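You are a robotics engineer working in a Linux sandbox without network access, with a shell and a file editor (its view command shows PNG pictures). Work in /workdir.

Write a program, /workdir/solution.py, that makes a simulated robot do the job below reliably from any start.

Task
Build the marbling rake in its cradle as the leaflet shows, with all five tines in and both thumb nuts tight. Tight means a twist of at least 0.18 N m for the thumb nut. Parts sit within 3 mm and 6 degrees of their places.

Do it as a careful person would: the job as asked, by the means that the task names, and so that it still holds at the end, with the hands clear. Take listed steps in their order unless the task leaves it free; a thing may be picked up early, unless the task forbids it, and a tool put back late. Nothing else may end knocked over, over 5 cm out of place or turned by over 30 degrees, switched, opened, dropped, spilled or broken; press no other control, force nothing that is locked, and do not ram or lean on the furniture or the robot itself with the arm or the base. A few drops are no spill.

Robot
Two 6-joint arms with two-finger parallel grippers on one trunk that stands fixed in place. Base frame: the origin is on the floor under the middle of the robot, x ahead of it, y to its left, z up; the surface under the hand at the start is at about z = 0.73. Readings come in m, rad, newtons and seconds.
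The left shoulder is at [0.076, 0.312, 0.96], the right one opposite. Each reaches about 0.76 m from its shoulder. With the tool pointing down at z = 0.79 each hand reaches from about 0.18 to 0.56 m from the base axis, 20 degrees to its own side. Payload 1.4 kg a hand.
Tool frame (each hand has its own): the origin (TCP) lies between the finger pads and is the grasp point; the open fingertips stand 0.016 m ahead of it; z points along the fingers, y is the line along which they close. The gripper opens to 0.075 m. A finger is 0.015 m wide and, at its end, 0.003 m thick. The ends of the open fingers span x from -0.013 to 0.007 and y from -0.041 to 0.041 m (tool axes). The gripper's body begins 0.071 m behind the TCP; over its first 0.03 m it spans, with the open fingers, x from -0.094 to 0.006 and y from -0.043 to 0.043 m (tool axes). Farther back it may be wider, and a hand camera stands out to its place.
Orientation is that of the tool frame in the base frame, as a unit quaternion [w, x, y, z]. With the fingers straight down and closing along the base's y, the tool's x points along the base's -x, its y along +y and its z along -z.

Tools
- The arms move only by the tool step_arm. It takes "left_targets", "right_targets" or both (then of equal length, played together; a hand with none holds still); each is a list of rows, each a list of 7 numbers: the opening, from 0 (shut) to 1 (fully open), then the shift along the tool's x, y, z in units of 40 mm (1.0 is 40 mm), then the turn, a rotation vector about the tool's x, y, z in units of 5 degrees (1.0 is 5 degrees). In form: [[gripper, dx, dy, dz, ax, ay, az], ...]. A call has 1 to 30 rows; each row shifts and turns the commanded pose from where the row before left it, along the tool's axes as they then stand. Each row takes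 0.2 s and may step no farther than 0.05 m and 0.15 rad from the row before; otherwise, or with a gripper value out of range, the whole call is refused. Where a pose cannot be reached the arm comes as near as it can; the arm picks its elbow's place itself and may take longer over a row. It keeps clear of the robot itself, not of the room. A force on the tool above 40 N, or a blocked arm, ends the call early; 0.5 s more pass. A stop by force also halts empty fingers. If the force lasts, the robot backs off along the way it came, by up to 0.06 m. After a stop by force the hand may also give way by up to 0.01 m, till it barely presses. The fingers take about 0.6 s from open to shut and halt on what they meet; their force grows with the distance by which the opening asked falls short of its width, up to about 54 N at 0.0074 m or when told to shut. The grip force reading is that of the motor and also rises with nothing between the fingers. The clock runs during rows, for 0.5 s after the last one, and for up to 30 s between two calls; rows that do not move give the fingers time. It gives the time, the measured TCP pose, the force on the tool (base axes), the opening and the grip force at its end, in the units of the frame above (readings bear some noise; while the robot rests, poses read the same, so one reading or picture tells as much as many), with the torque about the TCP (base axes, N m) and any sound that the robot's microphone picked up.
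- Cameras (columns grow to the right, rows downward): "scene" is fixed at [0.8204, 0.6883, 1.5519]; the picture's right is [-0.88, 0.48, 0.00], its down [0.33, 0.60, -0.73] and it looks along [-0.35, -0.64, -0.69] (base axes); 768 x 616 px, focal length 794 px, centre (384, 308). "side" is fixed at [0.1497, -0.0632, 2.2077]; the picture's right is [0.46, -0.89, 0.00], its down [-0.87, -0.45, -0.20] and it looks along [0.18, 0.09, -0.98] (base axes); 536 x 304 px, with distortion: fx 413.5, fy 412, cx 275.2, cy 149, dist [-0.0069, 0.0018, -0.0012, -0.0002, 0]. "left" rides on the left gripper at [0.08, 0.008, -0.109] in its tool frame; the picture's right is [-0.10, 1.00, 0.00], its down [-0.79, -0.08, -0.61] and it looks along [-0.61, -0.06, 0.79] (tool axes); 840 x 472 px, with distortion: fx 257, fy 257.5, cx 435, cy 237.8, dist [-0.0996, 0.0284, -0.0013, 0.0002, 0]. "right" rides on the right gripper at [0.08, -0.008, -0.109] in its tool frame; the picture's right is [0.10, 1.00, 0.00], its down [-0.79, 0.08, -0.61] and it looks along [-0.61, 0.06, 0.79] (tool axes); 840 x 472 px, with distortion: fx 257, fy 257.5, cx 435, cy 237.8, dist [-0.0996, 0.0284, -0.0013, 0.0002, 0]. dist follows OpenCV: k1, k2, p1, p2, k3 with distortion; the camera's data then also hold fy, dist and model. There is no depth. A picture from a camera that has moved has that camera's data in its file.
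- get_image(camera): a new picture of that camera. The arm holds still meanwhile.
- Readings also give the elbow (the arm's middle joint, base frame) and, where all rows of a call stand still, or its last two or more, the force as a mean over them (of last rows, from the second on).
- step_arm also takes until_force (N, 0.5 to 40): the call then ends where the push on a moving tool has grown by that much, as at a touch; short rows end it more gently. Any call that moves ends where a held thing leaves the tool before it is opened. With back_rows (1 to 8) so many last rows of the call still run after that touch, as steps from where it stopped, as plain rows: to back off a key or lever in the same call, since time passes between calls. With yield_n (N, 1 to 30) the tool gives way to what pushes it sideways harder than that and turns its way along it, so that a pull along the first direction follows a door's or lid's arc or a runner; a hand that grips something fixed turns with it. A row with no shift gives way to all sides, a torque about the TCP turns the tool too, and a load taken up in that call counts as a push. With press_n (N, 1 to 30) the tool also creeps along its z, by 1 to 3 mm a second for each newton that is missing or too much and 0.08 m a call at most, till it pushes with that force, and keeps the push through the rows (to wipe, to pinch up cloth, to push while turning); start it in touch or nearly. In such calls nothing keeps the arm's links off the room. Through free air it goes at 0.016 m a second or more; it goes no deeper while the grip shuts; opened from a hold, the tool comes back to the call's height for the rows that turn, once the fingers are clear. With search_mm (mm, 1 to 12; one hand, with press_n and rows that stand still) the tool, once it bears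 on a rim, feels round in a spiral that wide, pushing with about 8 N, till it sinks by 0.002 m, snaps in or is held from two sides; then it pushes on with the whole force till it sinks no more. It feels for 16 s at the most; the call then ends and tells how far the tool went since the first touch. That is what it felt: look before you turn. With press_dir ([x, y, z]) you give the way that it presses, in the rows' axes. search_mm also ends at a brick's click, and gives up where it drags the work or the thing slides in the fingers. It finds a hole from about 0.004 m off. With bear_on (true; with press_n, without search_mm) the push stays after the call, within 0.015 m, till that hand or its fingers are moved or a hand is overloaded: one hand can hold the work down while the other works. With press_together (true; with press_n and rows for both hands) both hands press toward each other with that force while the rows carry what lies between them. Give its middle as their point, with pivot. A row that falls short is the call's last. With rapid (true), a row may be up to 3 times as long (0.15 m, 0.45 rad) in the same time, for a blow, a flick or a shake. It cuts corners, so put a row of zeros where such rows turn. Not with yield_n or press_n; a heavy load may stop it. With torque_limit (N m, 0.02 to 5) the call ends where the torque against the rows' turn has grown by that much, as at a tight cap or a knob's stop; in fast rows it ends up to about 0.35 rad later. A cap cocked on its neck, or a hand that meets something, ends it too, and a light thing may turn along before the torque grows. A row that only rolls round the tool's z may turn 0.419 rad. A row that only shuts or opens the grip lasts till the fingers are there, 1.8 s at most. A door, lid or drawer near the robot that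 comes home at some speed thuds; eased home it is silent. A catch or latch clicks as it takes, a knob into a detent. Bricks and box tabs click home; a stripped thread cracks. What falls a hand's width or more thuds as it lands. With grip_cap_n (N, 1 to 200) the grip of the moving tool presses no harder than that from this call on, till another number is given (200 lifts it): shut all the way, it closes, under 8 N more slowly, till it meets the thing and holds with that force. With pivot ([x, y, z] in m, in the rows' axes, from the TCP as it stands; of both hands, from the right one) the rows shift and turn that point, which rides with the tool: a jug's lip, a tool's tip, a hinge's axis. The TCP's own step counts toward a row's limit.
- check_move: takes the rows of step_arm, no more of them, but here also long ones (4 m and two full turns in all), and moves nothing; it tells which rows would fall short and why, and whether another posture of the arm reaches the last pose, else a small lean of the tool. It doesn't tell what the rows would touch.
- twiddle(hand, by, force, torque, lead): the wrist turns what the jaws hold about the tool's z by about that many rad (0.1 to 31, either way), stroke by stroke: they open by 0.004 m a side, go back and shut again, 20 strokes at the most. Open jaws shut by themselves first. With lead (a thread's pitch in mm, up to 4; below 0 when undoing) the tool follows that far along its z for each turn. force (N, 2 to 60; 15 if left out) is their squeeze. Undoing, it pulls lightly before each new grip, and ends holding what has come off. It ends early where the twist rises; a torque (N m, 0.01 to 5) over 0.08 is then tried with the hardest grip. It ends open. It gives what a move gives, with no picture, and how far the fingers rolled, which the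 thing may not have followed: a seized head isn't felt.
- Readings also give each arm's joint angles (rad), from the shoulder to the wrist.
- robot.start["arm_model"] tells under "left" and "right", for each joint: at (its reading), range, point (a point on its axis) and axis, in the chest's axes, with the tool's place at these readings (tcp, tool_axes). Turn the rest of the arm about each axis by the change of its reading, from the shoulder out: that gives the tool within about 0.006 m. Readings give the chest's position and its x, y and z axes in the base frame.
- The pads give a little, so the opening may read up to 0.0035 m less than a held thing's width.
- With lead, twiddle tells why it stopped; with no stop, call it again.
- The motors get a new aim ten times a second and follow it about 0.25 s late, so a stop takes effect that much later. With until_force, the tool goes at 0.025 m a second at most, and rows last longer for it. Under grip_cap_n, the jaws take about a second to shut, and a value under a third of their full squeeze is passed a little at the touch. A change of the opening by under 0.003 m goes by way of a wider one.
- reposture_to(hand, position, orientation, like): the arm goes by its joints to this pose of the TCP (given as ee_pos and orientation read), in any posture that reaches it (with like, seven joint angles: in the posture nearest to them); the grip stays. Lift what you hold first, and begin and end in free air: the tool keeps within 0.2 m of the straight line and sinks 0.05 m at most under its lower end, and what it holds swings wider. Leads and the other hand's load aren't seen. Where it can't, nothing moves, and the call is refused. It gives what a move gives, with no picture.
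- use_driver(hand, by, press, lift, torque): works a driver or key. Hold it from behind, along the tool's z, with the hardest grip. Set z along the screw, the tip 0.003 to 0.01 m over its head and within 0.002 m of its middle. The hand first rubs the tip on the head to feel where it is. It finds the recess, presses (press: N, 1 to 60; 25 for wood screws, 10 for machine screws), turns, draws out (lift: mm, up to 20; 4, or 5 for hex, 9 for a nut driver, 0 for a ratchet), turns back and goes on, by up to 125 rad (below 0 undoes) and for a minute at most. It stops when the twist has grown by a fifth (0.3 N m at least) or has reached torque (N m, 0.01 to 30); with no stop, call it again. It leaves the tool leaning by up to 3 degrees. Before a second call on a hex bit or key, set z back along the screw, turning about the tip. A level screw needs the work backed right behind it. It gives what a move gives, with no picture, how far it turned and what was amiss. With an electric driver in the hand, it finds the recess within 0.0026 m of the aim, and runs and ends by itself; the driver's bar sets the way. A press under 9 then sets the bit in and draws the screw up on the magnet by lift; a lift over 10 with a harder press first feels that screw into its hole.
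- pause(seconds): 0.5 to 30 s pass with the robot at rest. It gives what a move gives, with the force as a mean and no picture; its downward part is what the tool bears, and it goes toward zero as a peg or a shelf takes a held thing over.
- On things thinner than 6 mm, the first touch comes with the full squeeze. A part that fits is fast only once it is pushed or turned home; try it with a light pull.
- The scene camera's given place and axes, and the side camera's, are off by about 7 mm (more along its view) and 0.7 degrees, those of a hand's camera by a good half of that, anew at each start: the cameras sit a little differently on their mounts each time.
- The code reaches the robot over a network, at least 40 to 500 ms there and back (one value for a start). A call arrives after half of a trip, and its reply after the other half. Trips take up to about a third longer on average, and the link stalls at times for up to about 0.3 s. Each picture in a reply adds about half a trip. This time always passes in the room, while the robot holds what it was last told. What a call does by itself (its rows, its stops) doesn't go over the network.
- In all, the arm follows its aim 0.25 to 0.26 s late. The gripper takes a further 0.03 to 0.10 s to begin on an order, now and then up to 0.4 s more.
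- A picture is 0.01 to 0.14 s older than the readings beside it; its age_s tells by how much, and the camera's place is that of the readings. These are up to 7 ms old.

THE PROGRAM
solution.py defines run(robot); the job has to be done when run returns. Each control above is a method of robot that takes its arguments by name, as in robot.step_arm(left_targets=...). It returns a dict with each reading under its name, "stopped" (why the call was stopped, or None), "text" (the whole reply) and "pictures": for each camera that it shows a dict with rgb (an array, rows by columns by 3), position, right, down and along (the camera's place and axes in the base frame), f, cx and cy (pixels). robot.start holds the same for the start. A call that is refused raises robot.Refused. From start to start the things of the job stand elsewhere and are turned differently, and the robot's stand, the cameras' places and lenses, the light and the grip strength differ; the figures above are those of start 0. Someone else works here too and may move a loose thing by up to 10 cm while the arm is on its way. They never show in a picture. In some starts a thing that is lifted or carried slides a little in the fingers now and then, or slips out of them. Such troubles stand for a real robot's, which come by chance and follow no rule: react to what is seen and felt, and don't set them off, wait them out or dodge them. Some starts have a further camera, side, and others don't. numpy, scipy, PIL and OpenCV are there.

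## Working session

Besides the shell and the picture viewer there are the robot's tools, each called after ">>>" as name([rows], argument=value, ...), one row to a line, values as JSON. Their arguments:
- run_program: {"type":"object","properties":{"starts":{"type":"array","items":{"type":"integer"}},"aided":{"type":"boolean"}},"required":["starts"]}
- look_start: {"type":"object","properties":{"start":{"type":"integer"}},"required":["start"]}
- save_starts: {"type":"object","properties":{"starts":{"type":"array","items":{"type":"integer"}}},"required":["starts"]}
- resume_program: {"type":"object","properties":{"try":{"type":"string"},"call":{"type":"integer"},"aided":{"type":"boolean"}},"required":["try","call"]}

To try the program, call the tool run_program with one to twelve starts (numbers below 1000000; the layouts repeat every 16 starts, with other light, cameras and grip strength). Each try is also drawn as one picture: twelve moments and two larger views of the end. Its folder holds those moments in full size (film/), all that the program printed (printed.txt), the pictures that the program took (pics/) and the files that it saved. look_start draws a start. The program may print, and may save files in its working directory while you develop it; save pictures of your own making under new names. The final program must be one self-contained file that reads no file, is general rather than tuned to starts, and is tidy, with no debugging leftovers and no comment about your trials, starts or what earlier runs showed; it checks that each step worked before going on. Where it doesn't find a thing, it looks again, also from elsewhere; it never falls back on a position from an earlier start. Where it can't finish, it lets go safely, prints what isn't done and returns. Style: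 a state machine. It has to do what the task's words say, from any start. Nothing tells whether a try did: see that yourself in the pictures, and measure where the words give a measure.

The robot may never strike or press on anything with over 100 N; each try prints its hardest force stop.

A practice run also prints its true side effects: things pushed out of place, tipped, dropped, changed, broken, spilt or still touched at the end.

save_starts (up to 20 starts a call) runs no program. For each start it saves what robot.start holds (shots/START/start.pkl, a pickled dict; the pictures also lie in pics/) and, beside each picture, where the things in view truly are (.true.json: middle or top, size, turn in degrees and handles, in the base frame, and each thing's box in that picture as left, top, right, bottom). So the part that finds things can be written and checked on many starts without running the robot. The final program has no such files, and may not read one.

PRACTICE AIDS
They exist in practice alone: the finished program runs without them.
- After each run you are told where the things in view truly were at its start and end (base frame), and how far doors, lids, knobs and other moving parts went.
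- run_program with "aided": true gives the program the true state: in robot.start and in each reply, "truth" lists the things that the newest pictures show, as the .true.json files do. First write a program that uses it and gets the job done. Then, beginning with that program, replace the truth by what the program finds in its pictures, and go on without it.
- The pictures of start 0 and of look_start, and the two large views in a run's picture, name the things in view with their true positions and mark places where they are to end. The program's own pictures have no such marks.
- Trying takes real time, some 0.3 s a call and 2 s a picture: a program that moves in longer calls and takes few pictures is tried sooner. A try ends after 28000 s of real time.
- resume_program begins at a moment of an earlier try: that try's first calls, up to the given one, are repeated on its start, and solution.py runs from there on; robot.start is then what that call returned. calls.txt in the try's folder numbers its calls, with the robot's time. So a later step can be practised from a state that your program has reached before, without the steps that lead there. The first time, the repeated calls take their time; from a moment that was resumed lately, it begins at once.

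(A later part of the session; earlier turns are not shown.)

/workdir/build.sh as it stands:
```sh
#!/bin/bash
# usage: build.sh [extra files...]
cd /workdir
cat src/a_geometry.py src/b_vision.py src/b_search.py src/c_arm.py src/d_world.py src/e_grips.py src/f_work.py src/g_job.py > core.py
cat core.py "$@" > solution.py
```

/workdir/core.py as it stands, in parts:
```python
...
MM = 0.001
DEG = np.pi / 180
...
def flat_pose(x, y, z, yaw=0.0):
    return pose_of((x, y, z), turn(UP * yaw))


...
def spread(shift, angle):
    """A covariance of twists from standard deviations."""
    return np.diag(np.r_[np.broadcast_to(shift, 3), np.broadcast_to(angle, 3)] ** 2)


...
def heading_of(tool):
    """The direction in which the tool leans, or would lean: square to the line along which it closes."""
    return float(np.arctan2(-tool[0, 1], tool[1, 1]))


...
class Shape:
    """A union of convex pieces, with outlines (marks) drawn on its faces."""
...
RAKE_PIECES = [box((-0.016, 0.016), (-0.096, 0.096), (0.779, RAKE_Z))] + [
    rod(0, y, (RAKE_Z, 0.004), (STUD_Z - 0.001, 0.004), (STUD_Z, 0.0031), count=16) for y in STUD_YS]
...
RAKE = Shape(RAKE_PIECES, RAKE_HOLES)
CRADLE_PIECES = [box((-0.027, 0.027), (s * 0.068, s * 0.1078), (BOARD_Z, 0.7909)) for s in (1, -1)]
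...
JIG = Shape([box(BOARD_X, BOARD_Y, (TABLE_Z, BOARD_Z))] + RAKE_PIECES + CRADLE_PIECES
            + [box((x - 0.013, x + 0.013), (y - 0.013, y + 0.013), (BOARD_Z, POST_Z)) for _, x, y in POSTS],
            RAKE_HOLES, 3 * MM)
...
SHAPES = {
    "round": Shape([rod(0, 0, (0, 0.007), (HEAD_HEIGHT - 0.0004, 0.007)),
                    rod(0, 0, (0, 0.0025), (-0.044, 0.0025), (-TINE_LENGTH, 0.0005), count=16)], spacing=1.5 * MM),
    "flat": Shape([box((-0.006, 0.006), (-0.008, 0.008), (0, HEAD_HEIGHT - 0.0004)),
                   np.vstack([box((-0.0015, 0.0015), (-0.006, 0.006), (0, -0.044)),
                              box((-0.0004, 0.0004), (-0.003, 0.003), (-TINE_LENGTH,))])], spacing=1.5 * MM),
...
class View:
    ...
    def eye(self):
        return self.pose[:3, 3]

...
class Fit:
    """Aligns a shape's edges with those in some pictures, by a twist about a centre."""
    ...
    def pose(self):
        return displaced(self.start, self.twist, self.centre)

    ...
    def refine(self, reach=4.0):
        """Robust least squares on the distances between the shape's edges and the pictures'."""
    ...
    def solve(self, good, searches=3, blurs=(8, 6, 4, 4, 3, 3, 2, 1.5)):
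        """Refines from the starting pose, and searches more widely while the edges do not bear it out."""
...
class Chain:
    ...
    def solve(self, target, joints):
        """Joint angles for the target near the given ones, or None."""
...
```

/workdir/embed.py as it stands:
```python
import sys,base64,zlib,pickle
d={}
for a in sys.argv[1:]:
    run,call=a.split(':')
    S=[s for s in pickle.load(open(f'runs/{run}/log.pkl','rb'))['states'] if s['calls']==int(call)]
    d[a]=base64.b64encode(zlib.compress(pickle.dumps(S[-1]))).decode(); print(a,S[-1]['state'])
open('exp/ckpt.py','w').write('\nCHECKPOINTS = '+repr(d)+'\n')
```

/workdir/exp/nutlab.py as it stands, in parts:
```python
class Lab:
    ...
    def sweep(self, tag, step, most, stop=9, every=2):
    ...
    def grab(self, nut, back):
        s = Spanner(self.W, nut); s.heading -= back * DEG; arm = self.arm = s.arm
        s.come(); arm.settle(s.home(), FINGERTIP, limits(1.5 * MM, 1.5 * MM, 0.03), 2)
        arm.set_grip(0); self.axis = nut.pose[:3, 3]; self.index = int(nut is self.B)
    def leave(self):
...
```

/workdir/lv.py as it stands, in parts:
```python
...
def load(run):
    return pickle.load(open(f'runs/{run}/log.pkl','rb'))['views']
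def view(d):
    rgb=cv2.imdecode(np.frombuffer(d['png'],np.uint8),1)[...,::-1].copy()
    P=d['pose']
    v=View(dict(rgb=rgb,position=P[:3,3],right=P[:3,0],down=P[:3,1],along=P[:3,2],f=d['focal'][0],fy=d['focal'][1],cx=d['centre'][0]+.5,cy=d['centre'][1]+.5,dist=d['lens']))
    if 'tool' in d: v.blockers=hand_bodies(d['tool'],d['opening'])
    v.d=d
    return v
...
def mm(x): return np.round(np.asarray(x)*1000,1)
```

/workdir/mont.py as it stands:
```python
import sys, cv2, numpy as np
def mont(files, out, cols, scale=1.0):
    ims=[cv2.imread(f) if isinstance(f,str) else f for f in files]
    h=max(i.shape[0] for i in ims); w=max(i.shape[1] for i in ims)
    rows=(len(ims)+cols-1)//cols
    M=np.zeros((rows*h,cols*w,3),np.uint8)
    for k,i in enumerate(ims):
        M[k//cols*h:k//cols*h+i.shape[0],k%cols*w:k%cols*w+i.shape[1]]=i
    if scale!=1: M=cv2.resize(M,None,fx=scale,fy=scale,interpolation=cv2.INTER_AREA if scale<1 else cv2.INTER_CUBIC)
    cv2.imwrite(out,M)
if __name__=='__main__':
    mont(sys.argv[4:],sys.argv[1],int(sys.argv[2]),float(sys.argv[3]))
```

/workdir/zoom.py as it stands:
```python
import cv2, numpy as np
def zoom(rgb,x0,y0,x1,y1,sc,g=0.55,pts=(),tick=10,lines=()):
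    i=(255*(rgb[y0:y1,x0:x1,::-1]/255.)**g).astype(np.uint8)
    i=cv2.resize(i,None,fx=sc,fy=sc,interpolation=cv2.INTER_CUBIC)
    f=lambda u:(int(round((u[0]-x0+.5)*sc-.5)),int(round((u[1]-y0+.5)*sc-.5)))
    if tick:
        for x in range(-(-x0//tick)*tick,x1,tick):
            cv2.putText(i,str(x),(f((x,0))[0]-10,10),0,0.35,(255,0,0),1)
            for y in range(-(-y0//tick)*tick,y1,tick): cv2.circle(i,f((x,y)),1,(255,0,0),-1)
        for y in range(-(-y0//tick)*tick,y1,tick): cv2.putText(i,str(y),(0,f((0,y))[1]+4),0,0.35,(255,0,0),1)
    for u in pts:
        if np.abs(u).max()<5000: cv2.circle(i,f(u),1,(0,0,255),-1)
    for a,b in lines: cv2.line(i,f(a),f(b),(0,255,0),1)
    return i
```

```bash
cd /workdir && cat > exp/e20.py <<'EOF'

def main(robot):
    L = Lab(robot)
    for k in range(2):
        L.grab(L.B, 95); L.sweep('B loosen', 19, 95, every=5); L.leave()
    for k in range(3):
        L.grab(L.A, 95); L.sweep('A loosen', 19, 95, every=5); L.leave()
    for a in (100, 100, 60):
        L.grab(L.A, 0); L.sweep('A tighten', -20, -a, 0.6, every=5); L.leave()
    for a in (60, 60):
        L.grab(L.B, 0); L.sweep('B tighten', -20, -a, 0.6, every=5); L.leave()
    L.grab(L.A, 0); L.sweep('A tighten', -5, -100, 0.36, every=3); L.leave()
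    L.grab(L.B, 0); L.sweep('B tighten', -5, -100, 0.36, every=3); L.leave()
    L.grab(L.A, 0); L.sweep('A tighten', -5, -100, 0.6, every=3); L.leave()
    L.grab(L.B, 0); L.sweep('B tighten', -5, -100, 0.6, every=3); L.sweep('B loosen', 2, 6); L.sweep('B tighten', -2, -8, 0.7); L.leave()
    L.grab(L.A, 95); L.sweep('A loosen', 4, 92, every=3); L.leave()
    L.grab(L.B, 95); L.sweep('B loosen', 4, 92, every=3); L.leave()
EOF
./build.sh exp/dev.py exp/ckpt.py exp/resume.py exp/nutlab.py exp/e20.py
```

```text
(no output)
```

>>> resume_program(try="014_start4", call=629, aided=true)

```text
start 4: the program ran to its end; ended at 1377 s after 360 calls; force stops 0; side effects: none; picture: runs/020_start4/film.png
truly, at the start (base frame, m): round tine middle [0.47, 0.27, 0.775], turned -90.0 degrees; round tine middle [0.47, 0.215, 0.775], turned -90.0 degrees; round tine middle [0.47, -0.17, 0.775], turned -90.0 degrees; flat tine middle [0.53, 0.245, 0.775], turned -90.0 degrees; flat tine middle [0.47, -0.115, 0.775], turned -90.0 degrees; handle bar middle [0.597, -0.215, 0.765], turned -84.0 degrees; thumb nut middle [0.468, 0.35, 0.738], turned -46.0 degrees; thumb nut middle [0.445, 0.173, 0.749], turned 41.0 degrees; orange poured coaster middle [0.525, -0.49, 0.734], turned -93.0 degrees; purple poured coaster middle [0.515, 0.595, 0.734], turned -86.0 degrees
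truly, at the end (base frame, m): round tine middle [0.505, 0.05, 0.777], turned -86.0 degrees; flat tine middle [0.505, 0.024, 0.777], turned -90.0 degrees; handle bar middle [0.505, 0.05, 0.833], turned -90.0 degrees; thumb nut middle [0.505, 0.128, 0.828], turned -79.0 degrees; thumb nut middle [0.506, -0.028, 0.827], turned 58.0 degrees; rake head middle [0.505, 0.05, 0.804], turned -90.0 degrees; rake parts board middle [0.54, 0.05, 0.761], turned -90.0 degrees; rake leaflet middle [0.815, -0.072, 0.863], turned -87.0 degrees; purple poured coaster middle [0.515, 0.595, 0.734], turned -86.0 degrees
  calls 989 time 1150
```

```bash
cd /workdir && grep -E "^T |STOP|SOUND" runs/020_start4/dev.txt
```

```text
T B loosen 15:-0.64 36:-0.35 56:-0.18 75:-0.11 94:-0.10(155,0,28) [(0.833, 0)]
T    heights [0.06]0.79/19 [0.21 0.47]0.83/120 [0.27]0.77/67
T B loosen 19:-0.11 38:-0.08 57:-0.09 75:-0.11 94:-0.10(-111,0,28) [(0.833, 0)]
T    heights [0.26]0.84/19 [0.27 0.64]0.87/117 [0.78]0.82/63
T A loosen 19:-0.12 38:-0.07 57:-0.10 76:-0.12 95:-0.04(-41,0,28) [(0.833, 0)]
T    heights [0.64]0.77/68 [0.42 1.25]0.72/214 [0.52]0.00/0
T A loosen 18:-0.14 37:-0.10 56:-0.11 76:-0.08 95:-0.10(54,0,28) [(0.833, 0)]
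T    heights [0.92]0.78/67 [0.15 1.41]0.72/221 [0.53]0.00/0
T A loosen 18:-0.10 37:-0.16 57:-0.09 75:-0.08 94:-0.03(148,0,28) [(0.833, 0)]
T    heights [1.19]0.80/69 [0.22 1.52]0.71/218 [0.42]0.00/0
T A tighten -19:0.08 -40:0.02 -60:0.06 -80:0.07 -100:0.05(48,0,28) [(0.833, 0)]
T    heights [1.28]0.85/65 [0.4  0.17]0.81/190 [0.71]0.77/47
T A tighten -20:0.07 -39:0.09 -59:0.13 -79:0.14 -99:0.08(-51,0,28) [(0.833, 0)]
T    heights [0.67]0.91/68 [ 0.04 -0.38]0.78/193 [0.2]0.86/51
T A tighten -20:0.08 -39:0.14 -59:0.12(-110,0,27) [(0.833, 0)]
T    heights [0.22]0.81/67 [ 0.28 -0.49]0.70/324 [0.53]0.77/78
T B tighten -19:0.11 -39:0.08 -59:0.09(-170,0,28) [(0.833, 0)]
T    heights [0.43]0.82/55 [0.05 1.04]0.80/222 [0.56]0.91/69
T B tighten -20:0.07 -40:0.03 -60:0.17(130,0,27) [(0.833, 0)]
T    heights [0.44]0.84/57 [-0.3  0.7]0.74/222 [0.45]0.92/65
T A tighten -4:0.08 -9:0.09 -14:0.10(-124,0,27) -19:0.15 -24:0.14 -29:0.15(-139,0,27) -34:0.21 -38:0.21 -43:0.33(-153,0,27) -48:0.35 -52:0.40(-162,0,27) [(0.833, 0)]
T    heights [0.15]0.83/68 [ 0.32 -0.71]0.72/353 [-0.16]0.86/77
T B tighten -4:0.11 -9:0.13 -14:0.11(116,0,27) -19:0.15 -24:0.19 -29:0.13(101,0,27) -34:0.17 -39:0.14 -44:0.19(86,0,27) -49:0.17 -54:0.20 -59:0.21(72,0,27) -64:0.24 -69:0.28 -74:0.25(57,0,27) -79:0.27 -83:0.25 -89:0.24(42,0,27) -93:0.22 -99:0.24(32,0,27) [(0.833, 0)]
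T    heights [0.58]0.88/80 [-0.28  0.18]0.80/321 [0.46]0.76/66
T A tighten -2:0.63(-164,0,27) [(0.833, 0)]
T    heights [0.76]0.85/71 [0.14 1.18]0.69/217 [0.76]0.00/0
T B tighten -3:0.22 -8:0.29 -14:0.28(19,0,27) -18:0.38 -23:0.29 -28:0.35(4,0,27) -33:0.43 -38:0.44 -43:0.45(-10,0,27) -48:0.41 -52:0.51 -57:0.58(-25,0,27) -62:0.60 -66:0.67(-34,0,27) [(0.833, 0)]
T B loosen 1:-0.17 2:-0.42(-32,0,27) 3:-0.47(-30,0,27) [(0.833, 0)]
T B tighten -1:0.29 -1:0.47(-31,0,27) -3:0.70 -4:0.73(-34,0,27) [(0.833, 0)]
T    heights [0.48]0.92/59 [-0.13  0.67]0.80/247 [0.15]0.87/64
T A loosen 1:-0.43 5:-0.48 8:-0.69(-162,0,27) 12:-0.74 16:-0.65 20:-0.65(-150,0,28) 24:-0.58 29:-0.53 33:-0.48(-137,0,28) 38:-0.43 42:-0.34 46:-0.34(-124,0,27) 50:-0.30 55:-0.25 58:-0.20(-112,0,27) 63:-0.31 67:-0.16 71:-0.18(-99,0,28) 75:-0.15 79:-0.11 84:-0.17(-87,0,28) 88:-0.09 92:-0.08(-79,0,28) [(0.833, 0)]
T    heights [0.3]0.85/69 [0.5  0.83]0.68/222 [0.44]0.00/0
T B loosen 3:-0.33 7:-0.29 10:-0.25(-23,0,27) 15:-0.26 19:-0.24 23:-0.25(-10,0,27) 27:-0.19 30:-0.15 35:-0.19(2,0,27) 39:-0.17 43:-0.19 47:-0.21(14,0,27) 51:-0.17 55:-0.16 59:-0.17(26,0,27) 63:-0.15 67:-0.11 71:-0.09(38,0,27) 75:-0.13 79:-0.13 83:-0.12(50,0,27) 87:-0.10 91:-0.11(58,0,27) [(0.833, 0)]
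T    heights [-0.05]0.80/20 [-0.17  0.22]0.89/116 [-0.06]0.84/68
```

```bash
cd /workdir && cat lv.py | head -40; cat show.py; grep -n " leave " runs/020_start4/dev.txt | head -30
```

```text
import pickle,cv2,numpy as np
from core import *
import core
from zoom import zoom
from mont import mont
np.set_printoptions(suppress=True,linewidth=200,precision=2)
def load(run):
    return pickle.load(open(f'runs/{run}/log.pkl','rb'))['views']
def view(d):
    rgb=cv2.imdecode(np.frombuffer(d['png'],np.uint8),1)[...,::-1].copy()
    P=d['pose']
    v=View(dict(rgb=rgb,position=P[:3,3],right=P[:3,0],down=P[:3,1],along=P[:3,2],f=d['focal'][0],fy=d['focal'][1],cx=d['centre'][0]+.5,cy=d['centre'][1]+.5,dist=d['lens']))
    if 'tool' in d: v.blockers=hand_bodies(d['tool'],d['opening'])
    v.d=d
    return v
def around(v,point,half,sc,bodies=(),g=0.6,flip=True,label=None,pts=()):
    u=v.project(np.array(point)).round().astype(int)
    hx,hy=(half,half) if np.isscalar(half) else half
    x0=int(np.clip(u[0]-hx,0,v.size[0]-2*hx));y0=int(np.clip(u[1]-hy,0,v.size[1]-2*hy))
    P=[v.project(np.array(p)) for p in pts]
    for sh,po in bodies:
        p,_=v.edge_samples(sh,po)
        if len(p): P+=list(v.project(p))
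    i=zoom(v.rgb,x0,y0,x0+2*hx,y0+2*hy,sc,g,pts=P,tick=0)
    if flip: i=i[::-1,::-1].copy()
    if label is not None: cv2.putText(i,str(label),(3,14),0,0.5,(0,0,255),1)
    return i
def mm(x): return np.round(np.asarray(x)*1000,1)
from lv import *
import sys
run=sys.argv[1]; kind=sys.argv[2]; half=int(sys.argv[3]); ds=load(run)
ims=[]
for k in map(int,sys.argv[4:]):
    d=ds[k]; v=view(d)
    bodies=[(SHAPES[kk],p) for kk,p in d.get('parts',[]) if p is not None and (kk==kind or kind=='all')]
    c=carry(d['tool'],FINGERTIP) if 'tool' in d else np.array([0,0,.78])
    ims.append(around(v,c,(int(half*1.3),half),max(1,round(190/half)),bodies,label=k))
mont(ims,'v/show.png',3)
9:3 r leave c648 0.93  [-0.2 -0.1 -1.4] 
18:7 r leave c665 0.93  [-0.1 -0.2 -1.2] 
27:11 l leave c682 0.93  [-0.1 -0.  -0.7] 
36:15 l leave c697 0.92  [-0.1  0.2 -0.4] 
45:19 l leave c713 0.92  [-0.2  0.2 -0.6] 
54:23 l leave c730 0.90  [-0.4 -0.  -0.5] 
63:27 l leave c745 0.87  [-0.2  0.2 -0.5] 
72:31 l leave c759 0.85  [-0.3  0.3 -0.8] 
81:35 r leave c774 0.93  [ 0.3 -0.5 -0.4] 
90:39 r leave c788 0.91  [ 0.2 -0.5 -0.5] 
102:46 l leave c813 0.92  [-0.5 -0.5 -0.3] 
117:56 r leave c852 0.90  [ 0.  -0.1 -0.9] 
126:60 l leave c865 0.93  [-0.3 -0.  -0.2] 
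145:72 r leave c906 0.88  [-0.1 -0.9 -1.1] 
161:83 l leave c947 0.92  [-0.   0.3 -0.1] 
177:94 r leave c989 0.92  [-0.  -0.2 -1.6] 
```

```bash
cd /workdir && cat > t19.py <<'EOF'
from lv import *
import sys
ds=load('020_start4')
def joint(v,parts,y):
    c=np.array([0,y,0.82])
    things=[(SHAPES[k],p) for k,p in parts]
    nut=[p for k,p in parts if k=='nut' and abs(p[1,3]-y)<.01][0]
    bar=[p for k,p in parts if k=='handle'][0]
    n0=flat_pose(0,y,0.8192); b0=flat_pose(0,0,0.809)
    prior=spread(1.0*MM,0.02)
    fr=Fit(RAKE,np.eye(4),[v],spread(MM,(0.003,0.02,0.005)),c,things+[(Shape(CRADLE_PIECES),np.eye(4))]).refine(3)
    fn=Fit(SHAPES['nut'],n0,[v],prior,c,[(JIG,np.eye(4))]+[t for t in things if t[1] is not nut]).refine(3)
    fb=Fit(SHAPES['handle'],b0,[v],spread(MM,(0.005,0.02,0.005)),c,[(JIG,np.eye(4))]+[t for t in things if t[1] is not bar]).refine(3)
    # unknowns: rake(6), h, bar rel (6)
    H=np.zeros((13,13)); g=np.zeros(13)
    H[:6,:6]+=np.linalg.inv(spread(MM,(0.003,0.02,0.005))); H[6,6]+=1/(2*MM)**2
    H[7:,7:]+=np.linalg.inv(spread((0.15*MM,0.15*MM,1*MM),(0.005,0.003,0.002)))
    Js=[np.c_[np.eye(6),np.zeros((6,7))],np.c_[np.eye(6),np.eye(6)[:,2],np.zeros((6,6))],np.c_[np.eye(6),np.zeros(6),np.eye(6)]]
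    for f,J in zip((fr,fn,fb),Js):
        eta=(f.information+np.linalg.inv(f.prior))@f.twist
        H+=J.T@f.information@J; g+=J.T@eta
    x=np.linalg.solve(H,g); C=np.linalg.inv(H)
    print('nut %.2f+-%.2f bar %.2f+-%.2f gap %.2f+-%.2f'%(x[6]*1e3+.2,C[6,6]**.5*1e3,x[9]*1e3,C[9,9]**.5*1e3,(x[6]-x[9])*1e3+.2,(C[6,6]+C[9,9]-2*C[6,9])**.5*1e3),'rake',mm(x[:6]),'bar',mm(x[7:]),'alone',mm(fn.twist),fr.count,fn.count,fb.count)
for y,L in((-.078,[(3,155),(7,249),(35,190),(39,130),(56,32),(72,-34),(94,58)]),(.078,[(11,-41),(15,54),(19,148),(23,48),(27,-51),(31,-110),(46,-162),(60,-164),(83,-79)])):
    for k,a in L:
        print(k,a,'exp %.2f'%((a-(117 if y<0 else -135))/360*1.25),end=' ')
        joint(view(ds[k]),ds[k]['parts'],y)
EOF
python t19.py; python show.py 020_start4 nut 70 7 39 72 19 31 46
```

```text
3 155 exp 0.13 nut 0.10+-0.30 bar 0.31+-0.30 gap -0.21+-0.24 rake [ 0.6 -0.2  0.5  0.4 -0.2  1.4] bar [-0.   0.   0.3 -0.8  0.5  0.2] alone [ 0.6 -0.4  0.6  6.7  1.   0.2] 28 69 118
7 249 exp 0.46 nut 0.51+-0.30 bar 0.58+-0.31 gap -0.08+-0.25 rake [ 0.9 -0.1  0.3 -0.1  1.1  2.7] bar [ 0.3  0.   0.6 -1.7 -0.   0.6] alone [ 0.7 -0.1  0.7  6.2 -0.4  0.3] 26 60 115
35 190 exp 0.25 nut 0.05+-0.30 bar 0.42+-0.28 gap -0.37+-0.24 rake [-0.  -0.1  0.1  0.   2.7 -4.1] bar [-0.   0.2  0.4 -0.   0.2 -1. ] alone [-0.3 -0.4  0.3  1.1 -7.5 -0.3] 116 67 216
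39 130 exp 0.05 nut -0.14+-0.30 bar 0.16+-0.28 gap -0.31+-0.23 rake [ 0.2 -0.   0.2 -0.1  0.4 -2.4] bar [-0.1  0.2  0.2  0.   0.2 -0.6] alone [-0.1 -0.3  0.1  0.5 -6.8 -0.3] 125 66 220
56 32 exp -0.30 nut -0.36+-0.24 bar 0.14+-0.24 gap -0.50+-0.21 rake [-0.2  0.2 -0.1 -0.5  2.5 -6.6] bar [ 0.1  0.2  0.1 -0.1 -0.  -2.4] alone [-0.7  0.1 -0.3 -3.4 -3.4 -0.3] 159 66 321
72 -34 exp -0.52 nut -0.82+-0.29 bar 0.31+-0.27 gap -1.13+-0.22 rake [-0.1  0.5  0.2 -0.9  4.3 -4.3] bar [ 0.   0.   0.3 -0.5  0.6 -1.1] alone [-0.8  0.3 -0.2  1.4 -6.1 -0. ] 124 63 246
94 58 exp -0.20 nut -0.11+-0.30 bar 0.31+-0.31 gap -0.42+-0.24 rake [ 0.3 -0.2  0.3  0.3  3.2  5.8] bar [-0.3  0.   0.3 -2.1 -0.7 -0.9] alone [ 0.6 -0.3  0.1  5.7  0.9 -0.3] 47 69 116
11 -41 exp 0.33 nut 0.55+-0.32 bar 0.60+-0.38 gap -0.05+-0.28 rake [ 0.1  0.1 -0.5  1.9  1.9  4.3] bar [ 0.3 -0.1  0.6  4.6 -2.3  0.6] alone [-0.3 -0.4  0.3  2.3 -3.8  0.2] 70 68 215
15 54 exp 0.66 nut 0.95+-0.33 bar 0.71+-0.38 gap 0.25+-0.28 rake [-0.1  0.2 -0.6  1.5 -0.7  5.7] bar [ 0.3 -0.1  0.7  3.3 -3.4  0.8] alone [-0.2  0.   0.3  4.5 -5.2  0.1] 70 68 217
19 148 exp 0.98 nut 1.10+-0.30 bar 0.69+-0.37 gap 0.42+-0.28 rake [-0.2 -0.  -0.1  0.6 -1.5  4.4] bar [ 0.2 -0.1  0.7  1.  -3.7  0.7] alone [-0.   0.3  0.6  1.6 -4.  -0.3] 70 66 215
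23 48 exp 0.64 nut 0.61+-0.32 bar 0.74+-0.30 gap -0.13+-0.24 rake [-0.2 -0.2  0.1  1.8  1.2  4.6] bar [0.2 0.1 0.7 0.3 0.8 1.4] alone [-0.7 -0.1  0.8 -1.7 -1.8 -0.2] 115 65 189
27 -51 exp 0.29 nut 0.14+-0.32 bar 0.63+-0.29 gap -0.50+-0.23 rake [ 0.3 -0.2  0.3  1.8  6.8  0.6] bar [0.2 0.1 0.6 2.1 1.1 1.3] alone [-0.1  0.1  0.6  5.6 -0.7 -1. ] 115 68 190
31 -110 exp 0.09 nut -0.11+-0.25 bar 0.02+-0.25 gap -0.14+-0.21 rake [ 0.6 -0.4  0.1  0.2  3.8 -1.9] bar [ 0.2  0.1  0.   1.3 -1.8  3.1] alone [ 0.1 -0.4  0.1  0.4  0.8  0.1] 154 70 317
46 -162 exp -0.09 nut -0.30+-0.22 bar -0.26+-0.23 gap -0.04+-0.20 rake [ 0.3  0.2  0.3  0.9  2.3 -4.6] bar [ 0.1  0.1 -0.3  0.8 -1.8  1.3] alone [-0.1  0.   0.1 -1.4  3.  -0.1] 170 68 354
60 -164 exp -0.10 nut -0.01+-0.29 bar 0.16+-0.34 gap -0.17+-0.25 rake [ 0.3 -0.2  0.1  1.1  0.8 -2.6] bar [ 0.1  0.   0.2  1.2 -2.1 -0.7] alone [ 0.1 -0.6  0.3  6.1 -2.1 -0. ] 70 72 225
83 -79 exp 0.19 nut -0.00+-0.30 bar -0.13+-0.35 gap 0.12+-0.26 rake [-0.3 -0.3  0.2 -0.9  2.8  5.4] bar [-0.   0.  -0.1 -0.6 -0.9 -0.3] alone [-0.2 -0.3  0.1  1.3 -5.4 -0.4] 67 65 225
```

View /workdir/v/show.png

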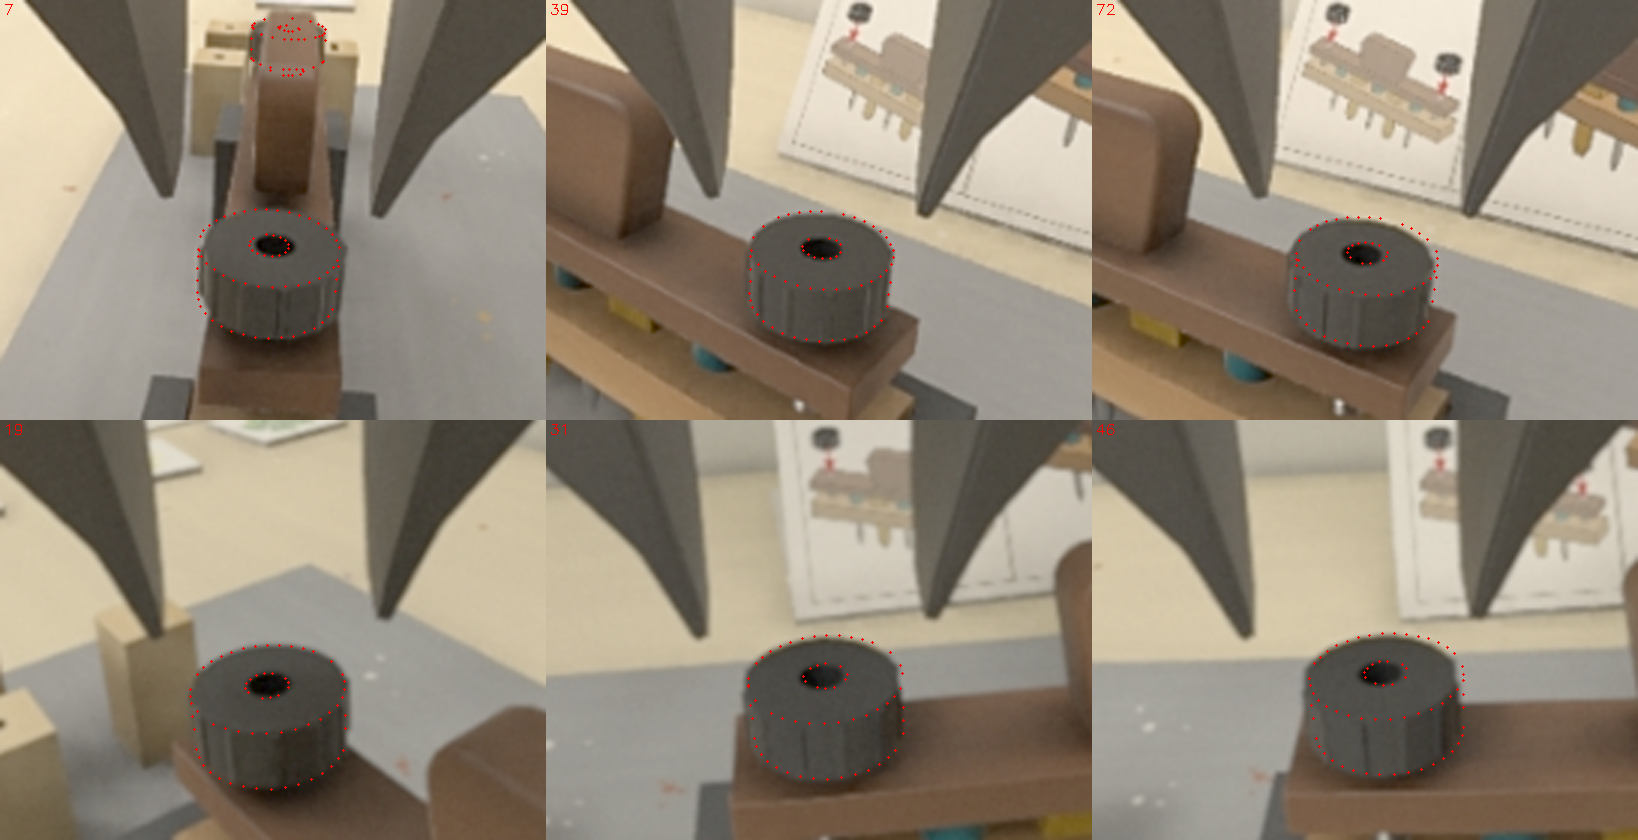

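```bash
cd /workdir && grep "== " runs/014_start26/dev.txt | tail -5; tail -12 runs/014_start26/dev.txt | cut -c1-200; python embed.py 014_start4:629 014_start26:$(grep "== INSPECT" runs/014_start26/dev.txt | sed 's/.* c\([0-9]*\) .*/\1/') ; grep -B3 -A3 "stroke" runs/014_start26/dev.txt | grep -E "stroke|SCREW" | sed -n '19,24p' | cut -c1-200
cat > exp/e21.py <<'EOF'

def main(robot):
    L = Lab(robot)
    L.grab(L.A, 95); L.sweep('A loosen', 4, 92, every=3); L.leave()
    L.grab(L.B, 95); L.sweep('B loosen', 4, 92, every=3); L.leave()
    L.grab(L.A, 0); L.sweep('A tighten', -5, -110, 0.6, every=3); L.leave()
    L.grab(L.B, 0); L.sweep('B tighten', -5, -110, 0.6, every=3); L.leave()
EOF
./build.sh exp/dev.py exp/ckpt.py exp/resume.py exp/nutlab.py exp/e21.py
```

```text
== CHOOSE thumb nut c531 t1408
== SCREW thumb nut c531 t1408
== CHOOSE thumb nut c563 t1467
== INSPECT thumb nut c563 t1467
== FINISH thumb nut c563 t1467
     measure nut 0.88/51 [ 0.1  0.  -0.1 -0.2 -0.1 -0.1] z 820.1
   STOP step_arm stopped in row 2 (right hand): the torque grew by the amount asked; the commanded pose is now the measured one
   cinch angle=3.0 turned=-1.1 T=[-0.06, 0.11, 0.28]
   cinch angle=5.5 turned=-2.9 T=[0.01, 0.11, 0.51]
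   cinch angle=8.0 turned=-5.1 T=[0.0, 0.07, 0.48]
   cinch angle=10.5 turned=-7.5 T=[-0.07, 0.13, 0.61]
   stroke turned=-9 gap=1.1 T=[-0.07, 0.13, 0.61] truth=[([0.505, -0.022, 0.828], -125.0, 1), ([0.504, -0.178, 0.827], -26.0, 1)]
152 r check c563 0.92  [-0.1 -0.1 -0.8] 
     measure nut 0.78/61 [-0.   0.1  0.2 -0.1 -0.   0. ] z 820.3
== CHOOSE thumb nut c563 t1467
== INSPECT thumb nut c563 t1467
== FINISH thumb nut c563 t1467
014_start4:629 INSPECT
014_start26:563 INSPECT
   stroke turned=-109 gap=0.8 T=[-0.16, -0.05, 0.14] truth=[([0.505, -0.023, 0.829], -65.0, 0), ([0.505, -0.179, 0.834], -8.0, 0)]
   stroke turned=-27 gap=0.6 T=[-0.03, 0.03, 0.12] truth=[([0.506, -0.023, 0.827], -92.0, 0), ([0.505, -0.179, 0.834], -8.0, 0)]
   stroke turned=-110 gap=6.9 T=[-0.11, 0.04, 0.12] truth=[([0.505, -0.023, 0.829], -91.0, 1), ([0.505, -0.179, 0.834], -117.0, 1)]
   stroke turned=-110 gap=6.5 T=[-0.06, -0.04, 0.09] truth=[([0.506, -0.022, 0.828], -91.0, 0), ([0.505, -0.178, 0.834], 133.0, 0)]
   stroke turned=-110 gap=6.1 T=[-0.06, -0.03, 0.09] truth=[([0.506, -0.023, 0.827], -92.0, 0), ([0.505, -0.179, 0.833], 24.0, 0)]
   stroke turned=-110 gap=5.8 T=[0.02, -0.05, 0.09] truth=[([0.506, -0.023, 0.828], -92.0, 0), ([0.505, -0.179, 0.833], -86.0, 0)]
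```

>>> resume_program(try="014_start26", call=563, aided=true)

```text
start 26: the program ran to its end; ended at 1087 s after 136 calls; force stops 0; side effects: none; picture: runs/021_start26/film.png
truly, at the start (base frame, m): round tine middle [0.47, 0.12, 0.775], turned -90.0 degrees; round tine middle [0.47, 0.065, 0.775], turned -90.0 degrees; round tine middle [0.47, -0.32, 0.775], turned -90.0 degrees; flat tine middle [0.53, 0.095, 0.775], turned -90.0 degrees; flat tine middle [0.47, -0.265, 0.775], turned -90.0 degrees; handle bar middle [0.372, -0.018, 0.761], turned -49.0 degrees; thumb nut middle [0.588, 0.16, 0.749], turned -110.0 degrees; thumb nut middle [0.615, -0.246, 0.749], turned 60.0 degrees; rake head middle [0.505, -0.1, 0.804], turned -90.0 degrees; purple poured coaster middle [0.515, 0.445, 0.734], turned -86.0 degrees; rake parts board middle [0.54, -0.1, 0.761], turned -90.0 degrees
truly, at the end (base frame, m): round tine middle [0.505, -0.048, 0.777], turned -102.0 degrees; round tine middle [0.505, -0.099, 0.777], turned -103.0 degrees; round tine middle [0.504, -0.151, 0.777], turned -125.0 degrees; flat tine middle [0.505, -0.074, 0.777], turned -90.0 degrees; flat tine middle [0.505, -0.126, 0.777], turned -91.0 degrees; handle bar middle [0.505, -0.099, 0.833], turned -91.0 degrees; thumb nut middle [0.506, -0.022, 0.827], turned -135.0 degrees; thumb nut middle [0.505, -0.178, 0.827], turned 59.0 degrees; rake head middle [0.505, -0.1, 0.804], turned -90.0 degrees; rake parts board middle [0.54, -0.1, 0.761], turned -90.0 degrees; rake leaflet middle [0.812, -0.147, 0.863], turned -88.0 degrees; purple poured coaster middle [0.515, 0.445, 0.734], turned -86.0 degrees
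  calls 699 time 248
```

```bash
cd /workdir && grep -E "^T [AB]|STOP|SOUND" runs/021_start26/dev.txt
```

```text
T A loosen 2:-0.44 6:-0.46 10:-0.42(-115,0,28) 14:-0.36 18:-0.35 22:-0.28(-102,0,27) 27:-0.31 31:-0.23 35:-0.18(-90,0,28) 39:-0.21 43:-0.18 47:-0.14(-77,0,28) 51:-0.15 56:-0.19 59:-0.10(-65,0,28) 63:-0.12 68:-0.14 71:-0.12(-53,0,28) 76:-0.11 80:-0.12 84:-0.18(-41,0,28) 88:-0.11 92:-0.11(-33,0,28) [(0.833, 0)]
T B loosen 3:-0.28 6:-0.25 11:-0.27(-15,0,27) 15:-0.27 19:-0.19 23:-0.17(-3,0,27) 27:-0.16 31:-0.25 35:-0.24(9,0,27) 39:-0.19 43:-0.15 47:-0.19(21,0,27) 51:-0.19 55:-0.15 59:-0.13(33,0,27) 63:-0.17 67:-0.12 71:-0.12(45,1,27) 75:-0.11 79:-0.07 83:-0.09(57,0,27) 87:-0.07 92:-0.03(66,0,27) [(0.833, 0)]
T A tighten -5:0.13 -10:0.13 -15:0.12(-48,0,28) -19:0.14 -25:0.20 -29:0.21(-62,1,28) -34:0.21 -39:0.24 -44:0.22(-77,1,28) -49:0.26 -54:0.32 -59:0.32(-91,1,28) -63:0.32 -68:0.43 -73:0.40(-106,1,28) -78:0.41 -83:0.49 -88:0.51(-120,0,28) -92:0.56 -97:0.57 -102:0.79(-135,0,28) [(0.834, 0)]
T B tighten -2:0.60 -7:0.74(59,1,27) [(0.833, 1)]
```

```bash
cd /workdir && cat > t20.py <<'EOF'
from lv import *
ds=load('020_start4')
BUILT=Shape(RAKE_PIECES+[p+(0,0,0.809) for p in SHAPES['handle'].pieces])
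def seq(v,parts,y):
    c=np.array([0,y,0.80])
    things=[(SHAPES[k],p) for k,p in parts]
    nut=[p for k,p in parts if k=='nut' and abs(p[1,3]-y)<.01][0]
    bar=[p for k,p in parts if k=='handle'][0]
    out=[]
    for shape,oth in ((RAKE,things),(BUILT,[t for t in things if t[1] is not bar])):
      for prior in (spread((MM,MM,0.1*MM),(0.001,0.001,0.005)),spread((MM,MM,0.5*MM),(0.002,0.005,0.005))):
        fr=Fit(shape,np.eye(4),[v],prior,c,oth).refine(3)
        for lat in (0.02*MM,0.15*MM):
            n0=fr.pose@flat_pose(0,y,0.8192)
            fn=Fit(SHAPES['nut'],n0,[v],spread((lat,lat,MM),0.002),None,[(JIG,np.eye(4))]+[t for t in things if t[1] is not nut]).refine(3)
            out.append(fn.twist[2]*1e3+.2)
    return np.array(out)
for y,L in ((-.078,[(3,155),(7,249),(35,190),(39,130),(56,32),(72,-34),(94,58)]),(.078,[(11,-41),(15,54),(19,148),(23,48),(27,-51),(31,-110),(46,-162),(60,-164),(83,-79)])):
    for k,a in L:
        e=(a-(117 if y<0 else -135))/360*1.25
        print(k,a,'exp %.2f'%e,'head %d'%(heading_of(ds[k]['tool'])/DEG),seq(view(ds[k]),ds[k]['parts'],y)-e)
EOF
python t20.py
```

```text
3 155 exp 0.13 head 88 [ 0.17  0.18  0.12  0.14 -0.06 -0.03 -0.14 -0.12]
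7 249 exp 0.46 head 88 [ 0.16  0.17  0.14  0.16 -0.06 -0.08 -0.16 -0.17]
35 190 exp 0.25 head 31 [-0.12 -0.1  -0.17 -0.15 -0.28 -0.24 -0.41 -0.37]
39 130 exp 0.05 head 30 [-0.1  -0.08 -0.13 -0.11 -0.28 -0.26 -0.35 -0.33]
56 32 exp -0.30 head -8 [-0.05 -0.03 -0.03 -0.01 -0.05 -0.02 -0.18 -0.15]
72 -34 exp -0.52 head 23 [ 0.1   0.12  0.05  0.07 -0.07 -0.05 -0.35 -0.32]
94 58 exp -0.20 head 86 [ 0.27  0.28  0.22  0.21  0.04  0.03  0.02 -0.01]
11 -41 exp 0.33 head 59 [-0.07 -0.05 -0.13 -0.11 -0.04 -0.02 -0.03 -0.  ]
15 54 exp 0.66 head 59 [-0.08 -0.07 -0.1  -0.1  -0.11 -0.1  -0.19 -0.17]
19 148 exp 0.98 head 59 [-0.08 -0.07 -0.1  -0.1  -0.03 -0.03 -0.32 -0.32]
23 48 exp 0.64 head -39 [ 0.06  0.07  0.05  0.06 -0.36 -0.32 -0.58 -0.56]
27 -51 exp 0.29 head -39 [ 0.14  0.16  0.06  0.08 -0.26 -0.23 -0.55 -0.53]
31 -110 exp 0.09 head 0 [-0.07 -0.08 -0.18 -0.18 -0.12 -0.11 -0.51 -0.49]
46 -162 exp -0.09 head 7 [-0.01 -0.   -0.18 -0.16 -0.05 -0.03 -0.17 -0.14]
60 -164 exp -0.10 head 57 [ 0.05  0.07 -0.    0.02  0.14  0.16  0.04  0.07]
83 -79 exp 0.19 head 57 [-0.05 -0.05 -0.09 -0.07 -0.02 -0.   -0.07 -0.07]
```

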